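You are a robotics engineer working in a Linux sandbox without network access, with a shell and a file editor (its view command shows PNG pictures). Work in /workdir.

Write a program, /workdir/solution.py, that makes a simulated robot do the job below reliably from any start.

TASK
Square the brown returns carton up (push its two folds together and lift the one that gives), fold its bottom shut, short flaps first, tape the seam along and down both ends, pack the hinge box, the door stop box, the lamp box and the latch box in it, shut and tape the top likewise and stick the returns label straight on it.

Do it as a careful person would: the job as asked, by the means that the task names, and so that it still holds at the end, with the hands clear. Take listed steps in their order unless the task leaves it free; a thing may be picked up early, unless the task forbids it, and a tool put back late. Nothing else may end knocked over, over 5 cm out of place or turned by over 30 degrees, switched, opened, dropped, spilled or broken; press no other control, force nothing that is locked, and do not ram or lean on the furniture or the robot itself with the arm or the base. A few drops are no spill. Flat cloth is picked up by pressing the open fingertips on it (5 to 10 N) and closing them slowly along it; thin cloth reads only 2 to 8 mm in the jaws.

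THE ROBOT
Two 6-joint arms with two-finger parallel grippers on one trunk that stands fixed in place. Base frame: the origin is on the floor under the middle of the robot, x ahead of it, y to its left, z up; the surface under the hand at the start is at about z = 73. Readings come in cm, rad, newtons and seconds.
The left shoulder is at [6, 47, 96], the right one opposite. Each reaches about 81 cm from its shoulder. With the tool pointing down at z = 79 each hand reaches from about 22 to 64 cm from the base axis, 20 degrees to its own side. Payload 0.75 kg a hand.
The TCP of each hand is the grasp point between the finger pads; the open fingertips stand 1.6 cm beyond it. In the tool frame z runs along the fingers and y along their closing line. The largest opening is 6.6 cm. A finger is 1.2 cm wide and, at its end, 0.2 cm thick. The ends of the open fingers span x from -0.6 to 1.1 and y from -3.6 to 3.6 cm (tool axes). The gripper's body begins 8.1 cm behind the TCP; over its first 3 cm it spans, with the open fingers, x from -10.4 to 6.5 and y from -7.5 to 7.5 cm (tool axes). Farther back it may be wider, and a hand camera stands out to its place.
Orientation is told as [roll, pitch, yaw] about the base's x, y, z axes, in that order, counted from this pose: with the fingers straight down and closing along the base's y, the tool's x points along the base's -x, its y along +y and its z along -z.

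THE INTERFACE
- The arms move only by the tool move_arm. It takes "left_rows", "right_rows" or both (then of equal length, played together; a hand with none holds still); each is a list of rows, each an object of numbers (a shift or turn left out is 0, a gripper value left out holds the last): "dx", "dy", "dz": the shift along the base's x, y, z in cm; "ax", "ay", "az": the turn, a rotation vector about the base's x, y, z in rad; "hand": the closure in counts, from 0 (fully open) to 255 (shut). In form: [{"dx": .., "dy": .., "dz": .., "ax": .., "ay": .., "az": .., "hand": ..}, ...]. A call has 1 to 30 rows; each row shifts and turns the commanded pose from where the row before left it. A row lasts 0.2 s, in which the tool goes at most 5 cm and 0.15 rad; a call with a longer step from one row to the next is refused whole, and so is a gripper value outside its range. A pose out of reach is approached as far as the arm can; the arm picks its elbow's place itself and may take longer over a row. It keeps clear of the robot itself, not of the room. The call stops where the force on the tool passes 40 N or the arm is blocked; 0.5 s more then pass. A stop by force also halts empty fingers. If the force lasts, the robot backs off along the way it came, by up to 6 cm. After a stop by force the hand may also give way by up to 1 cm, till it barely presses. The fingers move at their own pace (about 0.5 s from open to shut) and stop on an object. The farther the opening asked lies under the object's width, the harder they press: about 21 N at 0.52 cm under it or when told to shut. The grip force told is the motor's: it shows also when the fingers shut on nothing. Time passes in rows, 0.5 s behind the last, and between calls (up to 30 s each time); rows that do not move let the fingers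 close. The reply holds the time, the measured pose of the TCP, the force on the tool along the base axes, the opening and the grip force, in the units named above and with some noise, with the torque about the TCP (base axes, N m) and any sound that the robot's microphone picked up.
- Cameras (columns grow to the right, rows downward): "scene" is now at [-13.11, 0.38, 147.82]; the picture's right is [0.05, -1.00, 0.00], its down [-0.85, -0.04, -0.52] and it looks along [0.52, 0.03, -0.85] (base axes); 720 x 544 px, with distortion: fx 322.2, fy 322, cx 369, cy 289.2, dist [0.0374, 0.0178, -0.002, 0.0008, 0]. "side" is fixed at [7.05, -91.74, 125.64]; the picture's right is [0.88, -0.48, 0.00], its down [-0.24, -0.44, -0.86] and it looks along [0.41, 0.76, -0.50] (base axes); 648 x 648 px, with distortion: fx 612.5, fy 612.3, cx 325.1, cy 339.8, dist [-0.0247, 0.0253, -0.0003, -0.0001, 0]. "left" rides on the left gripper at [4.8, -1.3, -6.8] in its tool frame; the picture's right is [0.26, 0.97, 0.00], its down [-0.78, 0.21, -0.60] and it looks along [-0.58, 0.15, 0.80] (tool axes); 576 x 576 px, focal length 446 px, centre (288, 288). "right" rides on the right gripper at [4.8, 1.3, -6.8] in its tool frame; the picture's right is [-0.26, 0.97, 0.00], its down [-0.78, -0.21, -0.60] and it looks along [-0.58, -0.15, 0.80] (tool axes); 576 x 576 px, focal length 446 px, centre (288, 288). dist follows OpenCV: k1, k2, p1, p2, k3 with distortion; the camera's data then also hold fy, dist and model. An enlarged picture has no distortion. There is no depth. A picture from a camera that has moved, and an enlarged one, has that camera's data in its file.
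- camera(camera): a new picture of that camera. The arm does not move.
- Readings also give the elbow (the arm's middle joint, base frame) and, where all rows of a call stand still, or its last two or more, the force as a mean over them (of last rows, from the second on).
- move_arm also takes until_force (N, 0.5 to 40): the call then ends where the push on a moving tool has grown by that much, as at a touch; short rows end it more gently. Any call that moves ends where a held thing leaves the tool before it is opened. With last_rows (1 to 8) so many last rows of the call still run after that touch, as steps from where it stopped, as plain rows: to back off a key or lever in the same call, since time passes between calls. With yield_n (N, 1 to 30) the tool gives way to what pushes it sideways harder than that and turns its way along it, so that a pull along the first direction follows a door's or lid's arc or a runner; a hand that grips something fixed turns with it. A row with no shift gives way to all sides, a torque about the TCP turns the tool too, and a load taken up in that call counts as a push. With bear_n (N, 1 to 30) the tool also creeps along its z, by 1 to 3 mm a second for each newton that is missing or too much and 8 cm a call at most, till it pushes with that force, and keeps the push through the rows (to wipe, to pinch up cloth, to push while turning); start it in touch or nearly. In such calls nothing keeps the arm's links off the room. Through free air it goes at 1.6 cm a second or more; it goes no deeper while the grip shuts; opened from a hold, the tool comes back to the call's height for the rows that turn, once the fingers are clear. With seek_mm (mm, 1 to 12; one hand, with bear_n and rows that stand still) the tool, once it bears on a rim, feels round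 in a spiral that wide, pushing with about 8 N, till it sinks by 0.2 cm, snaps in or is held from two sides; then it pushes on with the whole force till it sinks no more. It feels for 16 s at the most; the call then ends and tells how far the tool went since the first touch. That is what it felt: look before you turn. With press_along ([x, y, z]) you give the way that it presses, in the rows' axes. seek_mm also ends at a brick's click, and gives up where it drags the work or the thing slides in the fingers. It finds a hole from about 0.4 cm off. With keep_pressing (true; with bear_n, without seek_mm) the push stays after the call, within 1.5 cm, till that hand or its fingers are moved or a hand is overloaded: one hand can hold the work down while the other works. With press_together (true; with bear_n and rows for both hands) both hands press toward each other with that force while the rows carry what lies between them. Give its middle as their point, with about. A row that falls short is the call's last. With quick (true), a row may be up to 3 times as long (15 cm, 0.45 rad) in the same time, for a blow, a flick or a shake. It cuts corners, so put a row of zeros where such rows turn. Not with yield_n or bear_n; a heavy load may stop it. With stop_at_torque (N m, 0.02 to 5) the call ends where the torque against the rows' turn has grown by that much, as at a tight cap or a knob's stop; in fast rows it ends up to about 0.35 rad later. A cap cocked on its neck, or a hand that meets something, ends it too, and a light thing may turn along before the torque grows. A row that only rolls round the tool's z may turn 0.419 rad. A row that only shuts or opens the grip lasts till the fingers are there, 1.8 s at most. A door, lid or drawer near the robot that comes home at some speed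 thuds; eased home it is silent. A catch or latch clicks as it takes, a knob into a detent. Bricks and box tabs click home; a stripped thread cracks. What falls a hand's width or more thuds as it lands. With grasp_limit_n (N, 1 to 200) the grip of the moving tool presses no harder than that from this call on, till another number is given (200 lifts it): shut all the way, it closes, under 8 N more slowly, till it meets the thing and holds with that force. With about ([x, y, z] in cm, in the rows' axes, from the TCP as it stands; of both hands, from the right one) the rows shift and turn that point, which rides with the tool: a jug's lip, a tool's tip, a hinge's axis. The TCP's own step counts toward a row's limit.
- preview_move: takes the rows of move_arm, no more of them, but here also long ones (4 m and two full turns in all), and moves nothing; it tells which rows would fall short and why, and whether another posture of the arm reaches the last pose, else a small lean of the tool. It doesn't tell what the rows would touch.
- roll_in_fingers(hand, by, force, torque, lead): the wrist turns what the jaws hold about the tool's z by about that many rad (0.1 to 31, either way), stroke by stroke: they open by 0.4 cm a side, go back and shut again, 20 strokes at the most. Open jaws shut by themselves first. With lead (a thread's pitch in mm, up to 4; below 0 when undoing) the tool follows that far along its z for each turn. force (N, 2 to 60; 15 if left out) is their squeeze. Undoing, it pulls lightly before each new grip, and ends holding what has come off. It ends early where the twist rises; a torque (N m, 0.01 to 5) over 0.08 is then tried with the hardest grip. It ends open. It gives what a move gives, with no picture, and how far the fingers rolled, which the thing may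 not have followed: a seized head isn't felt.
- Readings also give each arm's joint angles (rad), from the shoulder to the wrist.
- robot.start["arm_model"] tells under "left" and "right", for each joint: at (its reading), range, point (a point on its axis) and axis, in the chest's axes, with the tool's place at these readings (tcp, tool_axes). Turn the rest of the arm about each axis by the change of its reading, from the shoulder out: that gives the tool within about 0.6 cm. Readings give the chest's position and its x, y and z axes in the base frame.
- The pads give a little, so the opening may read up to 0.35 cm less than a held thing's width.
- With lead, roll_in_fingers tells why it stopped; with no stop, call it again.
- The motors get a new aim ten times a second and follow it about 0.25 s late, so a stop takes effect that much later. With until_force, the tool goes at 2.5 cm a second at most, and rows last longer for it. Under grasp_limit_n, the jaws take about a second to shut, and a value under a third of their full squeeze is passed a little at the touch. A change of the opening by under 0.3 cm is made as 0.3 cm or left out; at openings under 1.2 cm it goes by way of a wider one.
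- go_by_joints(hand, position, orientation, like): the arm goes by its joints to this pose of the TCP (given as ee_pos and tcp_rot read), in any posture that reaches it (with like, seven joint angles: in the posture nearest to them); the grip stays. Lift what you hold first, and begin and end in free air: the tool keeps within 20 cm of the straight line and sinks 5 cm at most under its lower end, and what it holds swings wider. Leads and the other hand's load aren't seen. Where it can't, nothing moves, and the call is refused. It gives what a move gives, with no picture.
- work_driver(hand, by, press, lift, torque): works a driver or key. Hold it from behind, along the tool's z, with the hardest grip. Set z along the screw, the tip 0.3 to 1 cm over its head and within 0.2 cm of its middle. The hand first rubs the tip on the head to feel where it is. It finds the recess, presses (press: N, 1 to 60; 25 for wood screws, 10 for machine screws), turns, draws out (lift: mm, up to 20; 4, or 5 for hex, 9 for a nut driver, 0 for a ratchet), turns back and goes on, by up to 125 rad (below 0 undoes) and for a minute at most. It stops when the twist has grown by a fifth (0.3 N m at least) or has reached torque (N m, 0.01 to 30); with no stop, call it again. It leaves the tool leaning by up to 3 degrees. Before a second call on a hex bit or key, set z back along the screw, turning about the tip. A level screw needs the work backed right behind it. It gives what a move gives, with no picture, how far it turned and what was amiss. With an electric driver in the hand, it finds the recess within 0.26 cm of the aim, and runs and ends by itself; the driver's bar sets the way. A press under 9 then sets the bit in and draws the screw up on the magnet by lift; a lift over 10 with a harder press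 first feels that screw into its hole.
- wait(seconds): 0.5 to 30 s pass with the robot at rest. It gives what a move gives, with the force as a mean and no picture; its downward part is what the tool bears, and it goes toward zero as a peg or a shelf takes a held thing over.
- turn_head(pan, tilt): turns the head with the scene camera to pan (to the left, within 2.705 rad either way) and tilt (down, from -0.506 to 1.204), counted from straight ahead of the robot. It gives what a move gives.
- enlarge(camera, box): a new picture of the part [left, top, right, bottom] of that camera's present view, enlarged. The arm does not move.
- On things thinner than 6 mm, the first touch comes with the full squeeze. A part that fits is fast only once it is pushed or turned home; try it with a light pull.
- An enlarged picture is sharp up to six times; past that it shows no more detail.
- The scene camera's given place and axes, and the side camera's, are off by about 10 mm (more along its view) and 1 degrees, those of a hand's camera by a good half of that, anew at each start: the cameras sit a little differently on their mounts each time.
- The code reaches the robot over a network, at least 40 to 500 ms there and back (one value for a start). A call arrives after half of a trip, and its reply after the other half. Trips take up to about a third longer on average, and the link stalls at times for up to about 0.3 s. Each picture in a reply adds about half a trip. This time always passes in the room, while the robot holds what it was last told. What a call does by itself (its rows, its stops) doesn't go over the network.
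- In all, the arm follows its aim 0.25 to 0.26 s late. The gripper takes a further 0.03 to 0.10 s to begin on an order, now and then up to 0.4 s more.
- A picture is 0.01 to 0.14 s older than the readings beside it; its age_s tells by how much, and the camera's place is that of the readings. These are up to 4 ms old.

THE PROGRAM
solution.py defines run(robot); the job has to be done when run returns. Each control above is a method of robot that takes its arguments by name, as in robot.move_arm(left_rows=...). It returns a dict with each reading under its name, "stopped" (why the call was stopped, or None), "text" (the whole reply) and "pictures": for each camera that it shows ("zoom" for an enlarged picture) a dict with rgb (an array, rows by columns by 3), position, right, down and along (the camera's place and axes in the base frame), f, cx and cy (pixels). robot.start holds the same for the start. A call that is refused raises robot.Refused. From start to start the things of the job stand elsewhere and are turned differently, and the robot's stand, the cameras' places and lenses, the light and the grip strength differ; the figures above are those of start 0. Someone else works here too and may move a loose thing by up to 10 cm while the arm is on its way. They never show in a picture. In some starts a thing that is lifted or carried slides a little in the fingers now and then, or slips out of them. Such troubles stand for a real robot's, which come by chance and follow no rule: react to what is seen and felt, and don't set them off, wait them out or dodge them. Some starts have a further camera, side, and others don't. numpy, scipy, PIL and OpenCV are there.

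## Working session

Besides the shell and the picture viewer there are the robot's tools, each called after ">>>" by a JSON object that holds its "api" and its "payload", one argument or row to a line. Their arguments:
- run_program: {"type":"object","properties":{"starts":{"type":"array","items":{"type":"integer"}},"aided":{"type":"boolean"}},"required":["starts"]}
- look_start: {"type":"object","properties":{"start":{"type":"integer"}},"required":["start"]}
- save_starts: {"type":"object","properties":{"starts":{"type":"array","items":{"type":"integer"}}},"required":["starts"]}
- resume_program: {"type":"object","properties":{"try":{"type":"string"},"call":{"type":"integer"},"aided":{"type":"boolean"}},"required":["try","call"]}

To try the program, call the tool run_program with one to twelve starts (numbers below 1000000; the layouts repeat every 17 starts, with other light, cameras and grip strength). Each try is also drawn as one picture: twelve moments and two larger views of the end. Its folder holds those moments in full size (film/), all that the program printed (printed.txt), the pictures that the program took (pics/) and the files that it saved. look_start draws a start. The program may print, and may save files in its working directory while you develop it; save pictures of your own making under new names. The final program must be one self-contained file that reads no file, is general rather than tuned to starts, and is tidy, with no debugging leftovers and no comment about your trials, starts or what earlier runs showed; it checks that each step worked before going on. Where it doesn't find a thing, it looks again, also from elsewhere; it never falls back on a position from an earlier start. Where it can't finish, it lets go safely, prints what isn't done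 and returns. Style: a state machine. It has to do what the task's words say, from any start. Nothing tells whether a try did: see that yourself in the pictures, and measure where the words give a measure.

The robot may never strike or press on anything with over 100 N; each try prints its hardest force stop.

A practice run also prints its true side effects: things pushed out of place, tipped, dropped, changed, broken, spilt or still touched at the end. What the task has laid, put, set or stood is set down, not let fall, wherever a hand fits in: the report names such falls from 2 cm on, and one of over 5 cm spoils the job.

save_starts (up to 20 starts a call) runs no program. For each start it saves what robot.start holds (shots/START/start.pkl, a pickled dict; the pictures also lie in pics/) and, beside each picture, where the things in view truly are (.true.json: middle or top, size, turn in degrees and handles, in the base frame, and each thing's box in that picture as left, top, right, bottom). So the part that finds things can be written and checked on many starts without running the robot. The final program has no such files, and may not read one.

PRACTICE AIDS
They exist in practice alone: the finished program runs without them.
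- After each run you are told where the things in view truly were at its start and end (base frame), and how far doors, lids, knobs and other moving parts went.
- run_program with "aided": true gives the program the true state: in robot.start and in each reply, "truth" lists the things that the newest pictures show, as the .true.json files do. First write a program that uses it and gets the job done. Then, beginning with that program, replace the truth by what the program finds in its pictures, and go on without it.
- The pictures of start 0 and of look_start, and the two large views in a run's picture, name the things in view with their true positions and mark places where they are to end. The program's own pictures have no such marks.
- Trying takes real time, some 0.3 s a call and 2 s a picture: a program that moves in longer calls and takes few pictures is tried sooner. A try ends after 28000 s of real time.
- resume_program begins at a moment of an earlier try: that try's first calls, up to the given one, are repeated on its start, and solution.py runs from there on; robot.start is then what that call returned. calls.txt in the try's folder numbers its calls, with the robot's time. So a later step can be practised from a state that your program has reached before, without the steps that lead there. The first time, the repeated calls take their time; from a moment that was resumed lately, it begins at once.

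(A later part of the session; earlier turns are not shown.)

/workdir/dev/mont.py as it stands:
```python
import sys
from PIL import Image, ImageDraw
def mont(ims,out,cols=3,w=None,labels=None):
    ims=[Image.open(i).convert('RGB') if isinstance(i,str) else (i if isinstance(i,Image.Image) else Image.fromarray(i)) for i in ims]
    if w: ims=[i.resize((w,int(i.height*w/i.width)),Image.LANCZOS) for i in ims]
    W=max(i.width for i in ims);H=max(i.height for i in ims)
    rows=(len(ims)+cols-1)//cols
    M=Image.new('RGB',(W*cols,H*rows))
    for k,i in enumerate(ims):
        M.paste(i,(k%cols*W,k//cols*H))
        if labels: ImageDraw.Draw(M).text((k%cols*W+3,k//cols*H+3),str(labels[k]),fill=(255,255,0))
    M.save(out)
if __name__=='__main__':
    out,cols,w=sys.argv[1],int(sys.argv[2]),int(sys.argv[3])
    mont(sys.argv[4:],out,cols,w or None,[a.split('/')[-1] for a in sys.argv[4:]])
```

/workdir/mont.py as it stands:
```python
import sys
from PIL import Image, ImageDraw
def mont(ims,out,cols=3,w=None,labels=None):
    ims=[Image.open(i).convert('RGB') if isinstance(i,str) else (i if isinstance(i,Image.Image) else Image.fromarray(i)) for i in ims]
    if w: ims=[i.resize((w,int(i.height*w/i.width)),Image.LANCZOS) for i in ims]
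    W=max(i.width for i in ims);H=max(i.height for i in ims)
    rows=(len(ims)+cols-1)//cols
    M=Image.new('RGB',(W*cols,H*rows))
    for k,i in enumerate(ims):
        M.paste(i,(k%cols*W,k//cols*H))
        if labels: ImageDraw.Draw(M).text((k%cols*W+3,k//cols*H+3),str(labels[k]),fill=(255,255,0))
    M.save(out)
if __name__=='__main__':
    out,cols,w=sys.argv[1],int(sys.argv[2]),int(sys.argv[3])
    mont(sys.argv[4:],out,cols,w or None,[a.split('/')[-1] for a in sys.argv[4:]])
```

View /workdir/v/a.png

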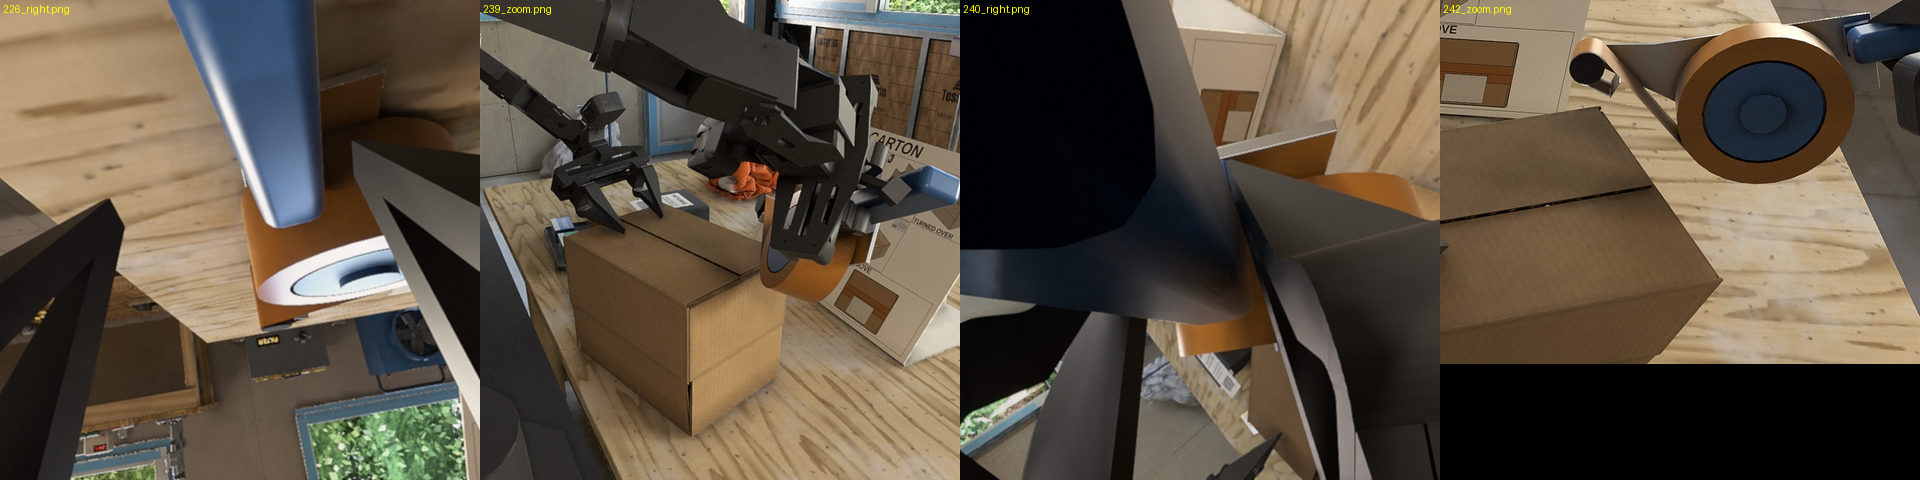

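```bash
cd /workdir; ls; cat dev/lib0.py
```

```text
dev
last.sh
logs.sh
mont.py
pics
runs
shots
solution.py
start0
v
import numpy as np, cv2, json, pickle
from scipy.spatial.transform import Rotation as Rot
np.set_printoptions(precision=2,suppress=True,linewidth=200)
DOWN=np.diag([-1.,1,-1])
def rv(v): return Rot.from_rotvec(v).as_matrix()
def rpy2R(r): return Rot.from_euler('xyz',r).as_matrix()@DOWN
def R2rpy(R): return Rot.from_matrix(R@DOWN).as_euler('xyz')
def unit(v):
    v=np.asarray(v,float); return v/np.linalg.norm(v)
def pose(r,h): return np.array(r[h+'_ee_pos']),rpy2R(r[h+'_tcp_rot'])
def show(r,tag=''):
    s=f"{tag} t={r['t']} stop={r['stopped']}"
    for h in('left','right'):
        s+=f"\n   {h[0]} p{r[h+'_ee_pos']} r{r[h+'_tcp_rot']} F{r[h+'_force']} T{r[h+'_ft_torque']} w{r[h+'_gripper_width']} g{r[h+'_grasp_force']}"
    print(s)
def proj(c,P):
    P=np.atleast_2d(P)-c['position']
    x=P@c['right'];y=P@c['down'];z=P@c['along']
    x=x/z;y=y/z
    if 'dist' in c:
        k1,k2,p1,p2,k3=c['dist'];r2=x*x+y*y;g=1+k1*r2+k2*r2*r2+k3*r2**3
        x,y=x*g+2*p1*x*y+p2*(r2+2*x*x),y*g+p1*(r2+2*y*y)+2*p2*x*y
    return np.stack([c['f']*x+c['cx'],c.get('fy',c['f'])*y+c['cy']],-1)
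def zoom(robot,cam,P,rad,c=None):
    c=c or robot.start['pictures'][cam]
    uv=proj(c,P)[0]; s=c['f']*rad/np.linalg.norm(np.array(P)-c['position'])
    H,W=c['rgb'].shape[:2]
    return robot.enlarge(camera=cam,box=[int(max(0,uv[0]-s)),int(max(0,uv[1]-s)),int(min(W,uv[0]+s)),int(min(H,uv[1]+s))])
def s1(r,h,tag=''):
    print(f"{tag} t={r['t']} {h[0]} p{r[h+'_ee_pos']} r{r[h+'_tcp_rot']} F{r[h+'_force']} T{r[h+'_ft_torque']} w{r[h+'_gripper_width']} g{r[h+'_grasp_force']} {(r['stopped'] or '')[11:75]}")
SH={'left':np.array([6,47,96.]),'right':np.array([6,-47,96.])}
QLO=np.array([-3.05,-1.81,0.035,-3.05,-1.83,-3.05]);QHI=np.array([3.05,1.22,3.10,3.05,2.19,3.05])
def Rz(a): return rv([0,0,a])
def Ry(a): return rv([0,a,0])
def Rx(a): return rv([a,0,0])
def fk(h,q):
    s=1 if h=='right' else -1
    A=Rz(s*q[0])@Ry(q[1]); e=SH[h]+A@[6,0,30.]
    B=A@Ry(q[2]); w=e+B@[0,0,30.]
    R=B@Rz(s*q[3])@Ry(q[4])@Rz(s*q[5])
    return w+20*R[:,2],R,e,w
def ik(h,p,R):
    s=1 if h=='right' else -1
    w=np.asarray(p)-20*R[:,2]-SH[h]; d=np.linalg.norm(w); L=30.594
    if d>L+30-0.02: return []
    q1=np.arctan2(w[1],w[0]); el=np.arctan2(np.hypot(w[0],w[1]),w[2])
    q2=el-np.arccos(np.clip((L*L+d*d-900)/(2*L*d),-1,1))-0.1974
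    q3=np.pi-np.arccos(np.clip((L*L+900-d*d)/(2*L*30),-1,1))+0.1974
    M=(Rz(q1)@Ry(q2+q3)).T@R
    out=[]
    for sg in(1,-1):
        q5=sg*np.arccos(np.clip(M[2,2],-1,1))
        q4=np.arctan2(sg*M[1,2],sg*M[0,2]); q6=np.arctan2(sg*M[2,1],-sg*M[2,0])
        q=np.array([s*q1,q2,q3,s*q4,q5,s*q6])
        if (q>QLO).all() and (q<QHI).all(): out.append(q)
    return out
def q6(r,h): return np.delete(np.array(r[h+'_joint angles']),2)
def frame(z,y):
    z=unit(z); y=np.asarray(y,float); y=unit(y-z*(y@z)); return np.stack([np.cross(y,z),y,z],1)
def lg(R): return Rot.from_matrix(R).as_rotvec()
class Bot:
    def __init__(s,robot):
        s.robot=robot; r=robot.start
        if 'left_ee_pos' not in r: r=robot.wait(seconds=0.5)
        s.r=r; s.cmd={h:pose(r,h) for h in SH}; s.side=None; s.verbose=True
        if 'CMD0' in globals(): s.cmd={h:(np.array(p),Rot.from_matrix(R).as_matrix()) for h,(p,R) in CMD0.items()}
    def pose(s,h): return pose(s.r,h)
    def rows(s,h,way,v,w):
        p,R=s.cmd[h]; out=[]
        for p1,R1 in way:
            p1=p if p1 is None else np.asarray(p1,float); R1=R if R1 is None else R1
            a=lg(R1@R.T); n=max(1,int(np.ceil(max(np.linalg.norm(p1-p)/v,np.linalg.norm(a)/w)-1e-6)))
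            out.append((p1-p,a,n)); p,R=p1,R1
        return out
    def move(s,left=None,right=None,v=2.5,w=0.1,tag='',still=0,**kw):
        ways={h:x for h,x in(('left',left),('right',right)) if x is not None}
        ways={h:([x] if isinstance(x,tuple) else x) for h,x in ways.items()}
        seg={h:s.rows(h,x,v,w) for h,x in ways.items()}
        m=max(len(x) for x in seg.values()); rows={h:[] for h in seg}
        for i in range(m):
            n=max(x[i][2] for x in seg.values() if i<len(x))
            for h,x in seg.items():
                d,a=(x[i][0],x[i][1]) if i<len(x) else (np.zeros(3),np.zeros(3))
                rows[h]+=[np.r_[d/n,a/n]]*n
        for h in rows: rows[h]+=[np.zeros(6)]*still
        N=len(next(iter(rows.values())))
        for i in range(0,N,30):
            s.r=s.robot.move_arm(**{h+'_rows':[dict(zip(('dx','dy','dz','ax','ay','az'),map(float,x))) for x in rr[i:i+30]] for h,rr in rows.items()},**kw)
            for h,rr in rows.items():
                p,R=s.cmd[h]
                for x in rr[i:i+30]: p=p+x[:3]; R=rv(x[3:])@R
                s.cmd[h]=(p,R)
                if s.r['stopped'] or 'bear_n' in kw or 'yield_n' in kw: s.cmd[h]=s.pose(h)
            s.note()
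            if s.r['stopped']: break
        if s.verbose:
            for h in rows: s1(s.r,h,tag)
            ex=[l for l in s.r['text'].split('\n') if not l.startswith(('t:','left_','right_','chest','head','left joints','right joints','stopped'))]
            if ex: print('    !',ex)
        return s.r['stopped']
    def by(s,h,d,**kw): return s.move(**{h:(s.cmd[h][0]+np.asarray(d,float),None)},**kw)
    def go(s,h,p,R,q=None,tag='go'):
        kw={} if q is None else {'like':[float(x) for x in np.insert(q,2,0)]}
        s.r=s.robot.go_by_joints(hand=h,position=[float(x) for x in p],orientation=[float(x) for x in R2rpy(R)],**kw)
        s.cmd[h]=(np.array(p,float),R)
        if s.r['stopped']: s.cmd[h]=s.pose(h)
        s.note()
        if s.verbose: s1(s.r,h,tag)
    def note(s):
        with open('hist.pkl','ab') as f: pickle.dump((dict(s.cmd),{k:v for k,v in s.r.items() if k not in('pictures','text')}),f)
    def reach(s,left=None,right=None,tol=0.2,n=3,**kw):
        goal={h:x for h,x in(('left',left),('right',right)) if x is not None}
        vb=s.verbose; s.verbose=False; s.move(**goal,**kw)
        for i in range(n):
            fix={h:(s.cmd[h][0]+p-s.pose(h)[0],None) for h,(p,R) in goal.items() if np.linalg.norm(p-s.pose(h)[0])>tol}
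            if not fix: break
            s.move(**fix)
        s.verbose=vb
        for h in goal:
            if vb: s1(s.r,h,kw.get('tag','')+f' reach{i} {s.pose(h)[0]-goal[h][0]}')
    def track(s,h,way,tol=.5,n=3,lim=(3,1.5),v=1.5,off=None,tag='track'):
        "way: (pose, force); closed loop on the measured place"
        vb=s.verbose; s.verbose=False; off=np.zeros(3) if off is None else off
        for (p,R),F in way:
            for i in range(n):
                c=give(h,(p,R),F); st=s.move(**{h:(c[0]+off,c[1])},v=v)
                err=p-s.pose(h)[0]; off=off+.8*err
                off[:2]*=min(1,lim[0]/(np.linalg.norm(off[:2])+1e-9)); off[2]=np.clip(off[2],-lim[1],lim[1])
                if np.linalg.norm(err)<tol: break
            s1(s.r,h,f'{tag} {i} err{err} off{off}')
        s.verbose=vb; return off
    def grip(s,h,c,n=1,**kw):
        s.r=s.robot.move_arm(**{h+'_rows':[{'hand':c}]*n},**kw)
        if s.verbose: s1(s.r,h,'grip')
    def wait(s,t=0.5): s.r=s.robot.wait(seconds=t)
    def snap(s,P=None,rad=20,cam='side'):
        if P is None: return s.robot.camera(camera=cam)
        if cam=='side':
            if s.side is None: s.side=s.robot.start.get('pictures',{}).get('side') or s.robot.camera(camera='side')['pictures']['side']
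            c=s.side
        else:
            if getattr(s,'scene',None) is None: s.scene=s.robot.camera(camera='scene')['pictures']['scene']
            c=s.scene
        return zoom(s.robot,cam,P,rad,c)
def tr(r,names=None):
    T={t['name'].replace('brown returns carton','C'):t for t in r.get('truth',[])}
    out=[]
    for n,t in T.items():
        if names and not any(k in n for k in names): continue
        if 'moves' in t: out.append(''.join(w[0].upper() if i==0 else w[0] for i,w in enumerate(n[2:].split()[:2]))+f":{t['now']:.0f}")
        elif 'inside' not in n: out.append(f"{n}:{t['centre']} y{t['yaw']} t{t['tilt']} z{t['foot_top_z']} {t.get('handles','')}")
    print('   T',' '.join(sorted(out))); return T
_log=open('log.txt','w')
def print(*a,**k):
    _log.write(' '.join(map(str,a))+'\n'); _log.flush()
X,Y,Z=np.eye(3)
ROLLER=np.array([23.5,-2.7,0])
def gun_R(d,th):
    th=np.radians(th); d=unit(d); u=np.cos(th)*d-np.sin(th)*Z; w=np.cross(Z,d); return np.stack([u,np.cross(w,u),w],1)
def gun_tool(c,G,al,tcp=(4.5,0,-0.7)):
    a=np.radians(al); u,v,w=G.T
    return np.asarray(c)+G@(np.array(tcp)-ROLLER),frame(np.cos(a)*u-np.sin(a)*w,v)
def tip(pt,R): return np.asarray(pt,float)-1.6*R[:,2],R
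def sn(a): return np.sin(np.radians(a))
def cs(a): return np.cos(np.radians(a))
def ftip(pt,R,side,wd=6.6): return np.asarray(pt,float)-1.6*R[:,2]-side*wd/2*R[:,1],R
def tool(az,tilt,roll):
    h=np.array([cs(az),sn(az),0]); z=sn(tilt)*h-cs(tilt)*Z
    return frame(z,np.cross(Z,h))@Rz(np.radians(roll))
def cart(T):
    C=np.array(T['C']['centre']); C[2]=73; e=Rz(np.radians(T['C']['yaw']))@X
    return C,e,np.cross(Z,e),T['C']['yaw']
def tru(r): return {t['name'].replace('brown returns carton','C'):t for t in r.get('truth',[])}
def ang(r):
    T=tru(r)
    for k in('C left wall','C right wall'):
        if k in T: return T[k]['now']
    return 180-T['C back wall']['now'] if 'C back wall' in T else None
def bye(robot): robot.turn_head(pan=2.5,tilt=-0.4)
def follow(h,q,poses):
    "smallest distance to a joint limit along the path from posture q; None where it cannot be followed"
    m=9; p,R=fk(h,q)[:2]
    for p1,R1 in poses:
        a=lg(R1@R.T); n=int(max(np.linalg.norm(p1-p)/1.5,np.linalg.norm(a)/0.05))+1
        for f in np.arange(1,n+1)/n:
            s=ik(h,p+(p1-p)*f,rv(a*f)@R)
            if not s: return None
            q1=min(s,key=lambda x:abs(x-q).max())
            if abs(q1-q).max()>0.9: return None
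            q=q1; m=min(m,(q-QLO).min(),(QHI-q).min())
        p,R=p1,R1
    return m
def gop(b,h,poses,tag='gop'):
    c=[(follow(h,q,poses[1:]),i,q) for i,q in enumerate(ik(h,*poses[0]))]
    print(tag,h,[(m if m is None else round(m,2),q) for m,i,q in c])
    c=[x for x in c if x[0] is not None]
    b.go(h,*poses[0],q=max(c)[2],tag=tag)
def dump(r):
    for n,t in tru(r).items():
        if n[0]=='C': print('     ',n,{k:v for k,v in t.items() if k not in('name','box','moves','shut_open','size')})
def stand(r):
    "standing carton from the truth: corners L, A, R, B on the bench, wall angle"
    T=tru(r); th=ang(r)
    C=np.array(T['C']['centre']); e=Rz(np.radians(T['C']['yaw']))@X
    for k in('C front bottom flap','C back bottom flap'):
        if k in T: a=np.array(T[k]['axis']); a[2]=0; e=unit(a)*np.sign(a@e)
    up=T['C inside']['top'][2]>C[2]
    m=np.cross(Z,e)*(1 if up else -1); C=C*[1,1,0]+.17*m; d=cs(th)*e+sn(th)*m
    return C-12*e,C+12*e,C+12*e+17*d,C-12*e+17*d,th,e,m
def azi(v): return np.degrees(np.arctan2(v[1],v[0]))
def hd(a): return np.array([cs(a),sn(a),0])
KJ=np.array([85,270,200,55,75,22.])
def jac(h,q,pt=None):
    s=1 if h=='right' else -1
    A=Rz(s*q[0]); A2=A@Ry(q[1]); B=A2@Ry(q[2]); C=B@Rz(s*q[3]); p,R,e,w=fk(h,q); pt=p if pt is None else pt
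    ax=[s*Z,A@Y,A@Y,s*B@Z,C@Y,s*R@Z]; o=[SH[h],SH[h],e,w,w,w]
    return np.array([np.r_[np.cross(a,(pt-x)/100),a] for a,x in zip(ax,o)]).T
def give(h,pose,F,pt=None):
    "command that makes the hand push with F (at pt) while it stands at pose"
    p,R=pose; q=ik(h,p,R)
    if not q: return pose
    d=jac(h,q[0])@((jac(h,q[0],pt)[:3].T@np.asarray(F,float))/KJ)
    return p+100*d[:3],rv(d[3:])@R
```

```bash
cd /workdir; cat dev/e1.py; cat dev/mk.py; cat last.sh; ls runs | tail -5; cat runs/042_start14/log.txt | tail -40; tail -30 runs/042_start14/calls.txt | cut -c1-200
```

```text
def run(robot):
    b=Bot(robot); b.snap()
    L,A,R_,B,th,e,m=stand(robot.camera(camera='scene')); Cc=(L+R_)/2; az=azi(e)
    P=lambda s,t,z:Cc+s*e+t*m+(91.6+z)*Z
    G=Rz(np.radians(11)); o=np.array([34.5,-60.5,75.9])
    h='right'; p,R=gun_tool(o+G@ROLLER,G,60,(4.8,0,-0.4)); z=R[:,2]
    b.move(right=(p-10*z,R))
    b.reach(right=(p-4*z,R)); b.snap(cam='right'); b.move(right=(b.cmd[h][0]+4*z,None),v=1.5,still=2,tag='at')
    b.grip(h,255,3)
    b.by(h,[0,0,6],v=0.5,still=1,tag='lift')
    b.by(h,[0,0,22],v=1.5,tag='lift')
    GP=lambda s,z,th:gun_tool(P(s,0,z),gun_R(-e,th),52)
    print(follow(h,q6(b.r,h),[GP(20,0,70),GP(13,-5,70),GP(13,1,70),GP(0,1,90)]))
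    b.move(right=GP(20,0,70),v=1.5,w=.06)
    b.reach(right=GP(16,-5,70)); T=tr(b.snap(P(12,0,5),26),['gun']); b.snap(cam='right'); b.snap(P(12,0,0),16,'scene')
    print('nominal handle',P(16,0,-5)-gun_R(-e,70)@ROLLER)
# mk.py TRYNUM CALL : solution.py = lib0 + e1, with the commanded poses of that moment
import sys,glob,pickle,numpy as np
head=''
if len(sys.argv)>2:
    d=glob.glob('/workdir/runs/%03d_*'%int(sys.argv[1]))[0]
    t=[float(l.split()[1]) for l in open(d+'/calls.txt') if l.split()[0]==sys.argv[2]][0]
    f=open(d+'/hist.pkl','rb'); last=None
    while True:
        try: c,r=pickle.load(f)
        except EOFError: break
        if r['t']<=t+0.06: last=c
    if last: head='CMD0='+repr({h:(p.round(3).tolist(),R.round(5).tolist()) for h,(p,R) in last.items()})+'\n'
    else: print('no cmd found')
open('/workdir/solution.py','w').write(open('/workdir/dev/lib0.py').read()+head+open('/workdir/dev/e1.py').read())
#!/bin/bash
# last.sh [cols] [width]: print log of the newest run and montage its pictures
D=$(ls -d runs/* | tail -1); echo $D; date
[ -z "$Q" ] && cut -c1-${W:-200} $(find $D -name log.txt)
python3 -c "import cv2,numpy;cv2.imwrite(\"v/a.png\",numpy.zeros((8,8,3),numpy.uint8))"
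F=$(ls $D/pics/*.png | grep "${G:-zoom}"); [ -n "$F" ] && python3 mont.py v/a.png ${1:-4} ${2:-480} $F
038_start14
039_start14
040_start14
041_start14
042_start14
 t=190.7 r p[34.1, -60.46, 85.56] r[-0.007, -0.557, 0.197] F[1.8, -1.3, 2.6] T[0.1, -0.03, 0.02] w6.57 g0.1 
 reach1 [ 0.03 -0.07 -0.08] t=192.6 r p[37.28, -60.04, 78.88] r[0.009, -0.555, 0.175] F[-3.7, 0.7, 3.7] T[0.06, -0.01, -0.01] w6.57 g0.2 
at t=194.2 r p[39.32, -59.74, 75.46] r[0.009, -0.555, 0.173] F[-3.9, 1.3, 3.7] T[0.09, -0.05, -0.02] w6.57 g0.0 
grip t=195.8 r p[39.49, -59.62, 75.42] r[-0.002, -0.559, 0.188] F[-3.4, 1.3, 3.2] T[0.09, 0.02, 0.16] w2.18 g32.8 
lift t=198.9 r p[39.28, -59.56, 80.5] r[0.016, -0.534, 0.178] F[3.7, -2.8, -9.7] T[-0.21, 0.27, -0.05] w2.18 g33.0 
lift t=202.5 r p[39.62, -59.69, 101.68] r[0.03, -0.519, 0.178] F[1.4, -0.1, -8.9] T[-0.17, 0.17, 0.02] w2.18 g33.3 
None
 t=210.4 r p[42.79, -55.33, 106.27] r[-0.868, 0.164, 2.018] F[-4.1, 2.0, -6.8] T[-0.14, -0.11, -0.09] w2.18 g33.0 
    ! ['right hand out of reach, approached as far as the arm can: row 3 (row 3: joint 6 at its end (1 is at the shoulder); short by 0.1 cm and 0.07 rad)']
 reach2 [ 0.05  0.14 -0.09] t=213.1 r p[43.83, -48.62, 103.44] r[-0.859, 0.171, 2.026] F[7.6, -0.7, -2.0] T[-0.31, -0.06, -0.09] w2.18 g32.9 
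   T blue tape gun:[43.2, -45.1, 100.0] y82.0 t66 z[86.3, 113.7] [[43.1, -52.5, 106.1]]
nominal handle [ 43.55 -50.43 107.76]
168 177.2 s move_arm
169 178.2 s move_arm
170 178.2 s camera
171 178.3 s enlarge
172 179.9 s move_arm
173 179.9 s enlarge
174 181.5 s move_arm
175 181.6 s enlarge
176 184.0 s move_arm
177 188.5 s move_arm
178 188.6 s camera
179 188.7 s camera
180 190.7 s move_arm
181 191.8 s move_arm
182 192.6 s move_arm
183 192.6 s camera
184 194.2 s move_arm
185 195.8 s move_arm
186 198.9 s move_arm
187 202.5 s move_arm
188 209.2 s move_arm
189 210.4 s move_arm
190 211.4 s move_arm
191 212.3 s move_arm
192 213.1 s move_arm
193 213.1 s camera
194 213.2 s enlarge
195 213.3 s camera
196 213.4 s camera
197 213.4 s enlarge
```

```bash
cd /workdir; cat dev/p2.py; cat dev/geo.py | head -120; cat dev/cam.py; cat dev/lay.py
```

```text
from geo import *
def path(Cc,az,top,al,th1=80,th2=150):
    d=np.array([cs(az),sn(az),0]); c=lambda s,z:np.array([*Cc,top])+s*d+z*Z
    W=[(-13.3,-5,th1),(-13.3,0,th1),(-12,1.2,85),(0,1.2,110),(12,1.2,135),(13.3,0,th2),(13.3,-5,th2),(13.3,-5,th2-15)]
    return [(c(s,z),gun_R(d,th)) for s,z,th in W]
if __name__=='__main__':
  for al in(52,30):
    for az in range(0,360,15):
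        out=[]
        for top in(91.8,83.6):
            W=path((39,-17),az,top,al); P=[gun_tool(c,G,al) for c,G in W]
            m=[follow('right',q,P[1:]) for q in ik('right',*P[0])]; m=[x for x in m if x is not None]
            cl=min((clear({**arm_parts('right',*p,2),**gun_parts(*w)},WORLD,top=1) or [(9,)])[0] for p,w in zip(P,W))
            out.append((round(max(m),2) if m else None,[int(np.linalg.norm(p-20*R[:,2]-SH['right'])) for p,R in (P[0],P[3],P[6])],cl))
        if any(o[0] for o in out): print(al,az,out)
import numpy as np, cv2, itertools
from scipy.spatial import ConvexHull
import builtins
_src=open('/workdir/dev/lib0.py').read().replace("_log=open('log.txt','w')","").replace("def print(*a,**k):","def _p(*a,**k):")
exec(_src)
def boxpts(lo,hi): return np.array(list(itertools.product(*zip(lo,hi))),float)
def grip_parts(h,wd=0):
    P={}
    for s in(1,-1):
        a=wd/2
        P['f%d'%s]=np.array([[x,s*y,z] for z,xs,ys in((1.6,(-0.5,0.7),(a,a+0.2)),(-5.3,(-2.7,2.7),(a+0.45,a+2.4)),(-8.1,(-2,2),(a+0.6,a+2.4))) for x in xs for y in ys])
    P['rail']=boxpts([-3.6,-7.5,-10.7],[3,7.5,-8.1])
    sg=1 if h=='right' else -1
    P['cam']=np.array([[5.2+dx,sg*1.4+y,-7.9+dz] for dx,dz in((1.3,0),(0,1.3),(-1.3,0),(0,-1.3)) for y in(-1.1,1.1)])
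    P['d405']=np.array([[x,y,z] for x,z in((-10.4,-9.5),(-11.6,-12),(-7,-14.5),(-4,-14),(-4,-11.5)) for y in(-2.2,2.2)])
    P['wrist']=boxpts([-3.3,-3.3,-21.5],[3.3,3.3,-10.7])
    return P
def link(a,b,r):
    d=unit(b-a); s=unit(np.cross(d,[0,0,1.])) if abs(d[2])<.99 else X; t=np.cross(d,s)
    return np.array([p+i*r*s+j*r*t for p in(a,b) for i in(-1,1) for j in(-1,1)])
def arm_parts(h,p,R,wd=0):
    P={h[0]+'.'+k:p+v@R.T for k,v in grip_parts(h,wd).items()}
    q=ik(h,p,R)
    if q:
        _,_,e,w=fk(h,q[0]); P[h[0]+'.fore']=link(e,w,2.6); P[h[0]+'.upper']=link(SH[h],e,2.6)
    return P
def gun_parts(c,G):
    a=np.linspace(0,2*np.pi,14,endpoint=False); cyl=lambda u,v,r,w0,w1:np.array([[u+r*np.cos(t),v+r*np.sin(t),w] for t in a for w in(w0,w1)])
    P={'handle':boxpts([-6,-1,-1.6],[6,1,1.6]),'roll':cyl(13.3,3.25,5.3,-2.6,2.6),'roller':cyl(23.5,-2.7,1.2,-2.6,2.6),
       'blade':boxpts([22.1,-1.4,-2.5],[22.5,-0.2,2.5]),'plate':np.array([[u,v,w] for u,v in((4,-1.3),(4,3.7),(14,5),(23.5,-2),(23.5,-3.4),(19,-2.3)) for w in(-2.9,-2.7)])}
    return {'g.'+k:np.asarray(c)+(v-ROLLER)@G.T for k,v in P.items()}
def obb(c,size,yaw): return np.asarray(c)+boxpts(-np.array(size)/2,np.array(size)/2)@Rz(np.radians(yaw)).T
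def dist(A,B):
    "distance between two convex hulls (Gilbert iterations), 0 when they overlap"
    v=A.mean(0)-B.mean(0)
    for _ in range(80):
        w=A[np.argmin(A@v)]-B[np.argmax(B@v)]; d=v-w; dd=d@d
        if v@v<1e-4 : return 0.
        if v@d<=2e-3*(v@v) or dd<1e-9: break
        v=v-min(1,(v@d)/dd)*d
    n=unit(v); return max(0.,(A@n).min()-(B@n).max())
def clear(PA,PB,skip=(),top=3,lim=6):
    out=[]
    for a,A in PA.items():
        for b,B in PB.items():
            if any(i in a and j in b for i,j in skip): continue
            gap=np.maximum(A.min(0)-B.max(0),B.min(0)-A.max(0)).max()
            if gap<lim: out.append((round(dist(A,B),1),a,b))
    return sorted(out)[:top]
WORLD={'table':boxpts([22,-75,68],[100,55,73]),'plat':boxpts([-20,-62,70],[17,62,83.3])}
def draw(parts,az,el,centre=(38,-20,90),s=6,size=(520,460)):
    f=-np.array([cs(el)*cs(az),cs(el)*sn(az),sn(el)]); r=unit(np.cross(f,Z)); d=np.cross(f,r)
    im=np.full((size[1],size[0],3),255,np.uint8); zb=np.full(im.shape[:2],1e9); yy,xx=np.mgrid[:size[1],:size[0]]
    col={'l':(90,160,90),'r':(100,120,200),'g':(230,140,40),'c':(190,150,100),'t':(235,225,200),'p':(120,120,120)}
    for k,V in parts.items():
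        H=ConvexHull(V,qhull_options='QJ'); Q=(V-centre)@np.stack([r,d,f],1); Q[:,:2]=Q[:,:2]*s+np.array(size)/2
        for t,eq in zip(H.simplices,H.equations):
            if eq[:3]@f>=-1e-3: continue
            m=np.zeros(zb.shape,np.uint8); cv2.fillConvexPoly(m,np.round(Q[t,:2]).astype(np.int32),1)
            try: co=np.linalg.solve(np.c_[Q[t,:2],np.ones(3)],Q[t,2])
            except Exception: continue
            z=np.clip(co[0]*xx+co[1]*yy+co[2],Q[t,2].min(),Q[t,2].max()); m=(m>0)&(z<zb); zb[m]=z[m]
            im[m]=np.array(col.get(k[0],(200,80,160)))*(0.65+0.35*eq[:3]@unit([-.4,-.3,.85]))
    return im
def carton_parts(C,e,H=10.1,long=(0,0),short=(0,0),under=False):
    "upright carton; C = middle of its floor; flap angles 0 = straight up, 90 = shut"
    n=np.cross(Z,e); F=np.stack([e,n,Z],1); top=H+(8.5 if under else 0); P={}
    for s in(1,-1):
        P['c.lw%d'%s]=boxpts([-12,s*8.5-.17,0],[12,s*8.5+.17,top]); P['c.sw%d'%s]=boxpts([s*12-.17,-8.5,0],[s*12+.17,8.5,top-.3])
        a=long[s<0]; P['c.lf%d'%s]=np.array([[x,s*(8.5-l*sn(a)+t*cs(a)),top+l*cs(a)+t*sn(a)] for x in(-11.8,11.8) for l in(0,8.5) for t in(-.17,.17)])
        a=short[s<0]; P['c.sf%d'%s]=np.array([[s*(12-l*sn(a)+t*cs(a)),y,top-.35+l*cs(a)+t*sn(a)] for y in(-8.1,8.1) for l in(0,8.5) for t in(-.17,.17)])
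    return {k:np.asarray(C)+v@F.T for k,v in P.items()}
def slab(o,a,b,t=0.17):
    nn=unit(np.cross(a,b)); return np.array([o+i*a+j*b+k*t*nn for i in(0,1) for j in(0,1) for k in(-1,1)])
def carton(C,e,n,th=90,**fl):
    "C = middle of the front wall, e left->right, n bottom->top; flaps Lb,Rb,Fb,Bb,Lt.. in degrees inward"
    C=np.asarray(C,float); m=np.cross(e,n); d=cs(th)*e+sn(th)*m; di=sn(th)*e-cs(th)*m
    W={'F':(C-12*e,24*e,m,5.05),'B':(C-12*e+17*d,24*e,-m,5.05),'L':(C-12*e,17*d,di,4.7),'R':(C+12*e,17*d,-di,4.7)}; P={}
    for k,(o,a,i,hh) in W.items():
        P['c.%sw'%k]=slab(o-hh*n,a,2*hh*n); u=unit(a)
        for s,t in((-1,'b'),(1,'t')):
            an=fl.get(k+t,0); P['c.'+k+t]=slab(o+s*hh*n+0.35*u,a-0.7*u,8.5*(cs(an)*s*n+sn(an)*i))
    return P
def tool(az,tilt,roll):
    "az: heading of the tool's z (deg), tilt from straight down; roll 0: closing level with D405 up, 180: hand camera up, +-90: closing upright"
    h=np.array([cs(az),sn(az),0]); z=sn(tilt)*h-cs(tilt)*Z
    return frame(z,np.cross(Z,h))@Rz(np.radians(roll))
import numpy as np, json, cv2
from PIL import Image
def load(path):
    c=json.load(open(path.replace('.png','.json')))
    for k in('position','right','down','along','dist'):
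        if k in c: c[k]=np.array(c[k],float)
    c['rgb']=np.array(Image.open(path).convert('RGB'))
    return c
def proj(c,P):
    P=np.atleast_2d(P)-c['position']
    x=P@c['right'];y=P@c['down'];z=P@c['along']
    x=x/z;y=y/z
    if 'dist' in c:
        k1,k2,p1,p2,k3=c['dist'];r2=x*x+y*y;g=1+k1*r2+k2*r2*r2+k3*r2**3
        x,y=x*g+2*p1*x*y+p2*(r2+2*x*x),y*g+p1*(r2+2*y*y)+2*p2*x*y
    return np.stack([c['f']*x+c['cx'],c.get('fy',c['f'])*y+c['cy']],-1)
def ray(c,uv):
    uv=np.atleast_2d(np.array(uv,float))
    K=np.array([[c['f'],0,c['cx']],[0,c.get('fy',c['f']),c['cy']],[0,0,1]])
    n=cv2.undistortPoints(uv[:,None],K,c.get('dist',np.zeros(5)))[:,0]
    d=n[:,:1]*c['right']+n[:,1:]*c['down']+c['along']
    return d/np.linalg.norm(d,axis=1,keepdims=True)
def hit(c,uv,z):
    d=ray(c,uv); return c['position']+d*((z-c['position'][2])/d[:,2])[:,None]
def ortho(c,x0,x1,y0,y1,z,s=20):
    xs=np.arange(x1,x0,-1/s);ys=np.arange(y1,y0,-1/s)
    X,Y=np.meshgrid(xs,ys,indexing='ij')
    uv=proj(c,np.stack([X.ravel(),Y.ravel(),np.full(X.size,z)],1)).reshape(*X.shape,2).astype(np.float32)
    return cv2.remap(c['rgb'],uv[...,0],uv[...,1],cv2.INTER_CUBIC)
import json,glob,numpy as np,cv2
from cam import *
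from mont import mont
def truth(s):
    T={}
    for f in glob.glob(f'/workdir/shots/{s}/pics/*.true.json'):
        for t in json.load(open(f))['things']: T[t['name'].replace('brown returns carton','C')]=t
    return T
if __name__=='__main__':
    ims=[]
    for s in range(17):
        c=load(glob.glob(f'/workdir/shots/{s}/pics/*scene.png')[0]); T=truth(s)
        im=ortho(c,12,82,-90,50,73,3.4).copy()
        px=lambda p:(int((50-p[1])*3.4),int((82-p[0])*3.4))
        for r,sh in((62,47),(60,-47)): cv2.circle(im,px((6,sh)),int(r*3.4),(0,255,255),1)
        cv2.drawMarker(im,px((38,-15)),(255,0,0),cv2.MARKER_CROSS,8)
        ims.append(im); C=T.get('C',dict(yaw=0,centre=[0,0])); a=np.radians(C['yaw']); e=np.array([np.cos(a),np.sin(a)]); L=np.array(C['centre'][:2])-12*e
        print(s,'L',L.round(0),'R',(L+41*e).round(0),'yaw',C['yaw'],'dL %.0f'%np.hypot(*(L-[6,47])),'tray',T.get('spares tray',{}).get('centre'),T.get('spares tray',{}).get('yaw'),'lab',T.get('returns label',{}).get('centre'),T.get('returns label',{}).get('yaw'))
    mont(ims,'/workdir/v/a.png',4,476,[str(i) for i in range(17)])
```

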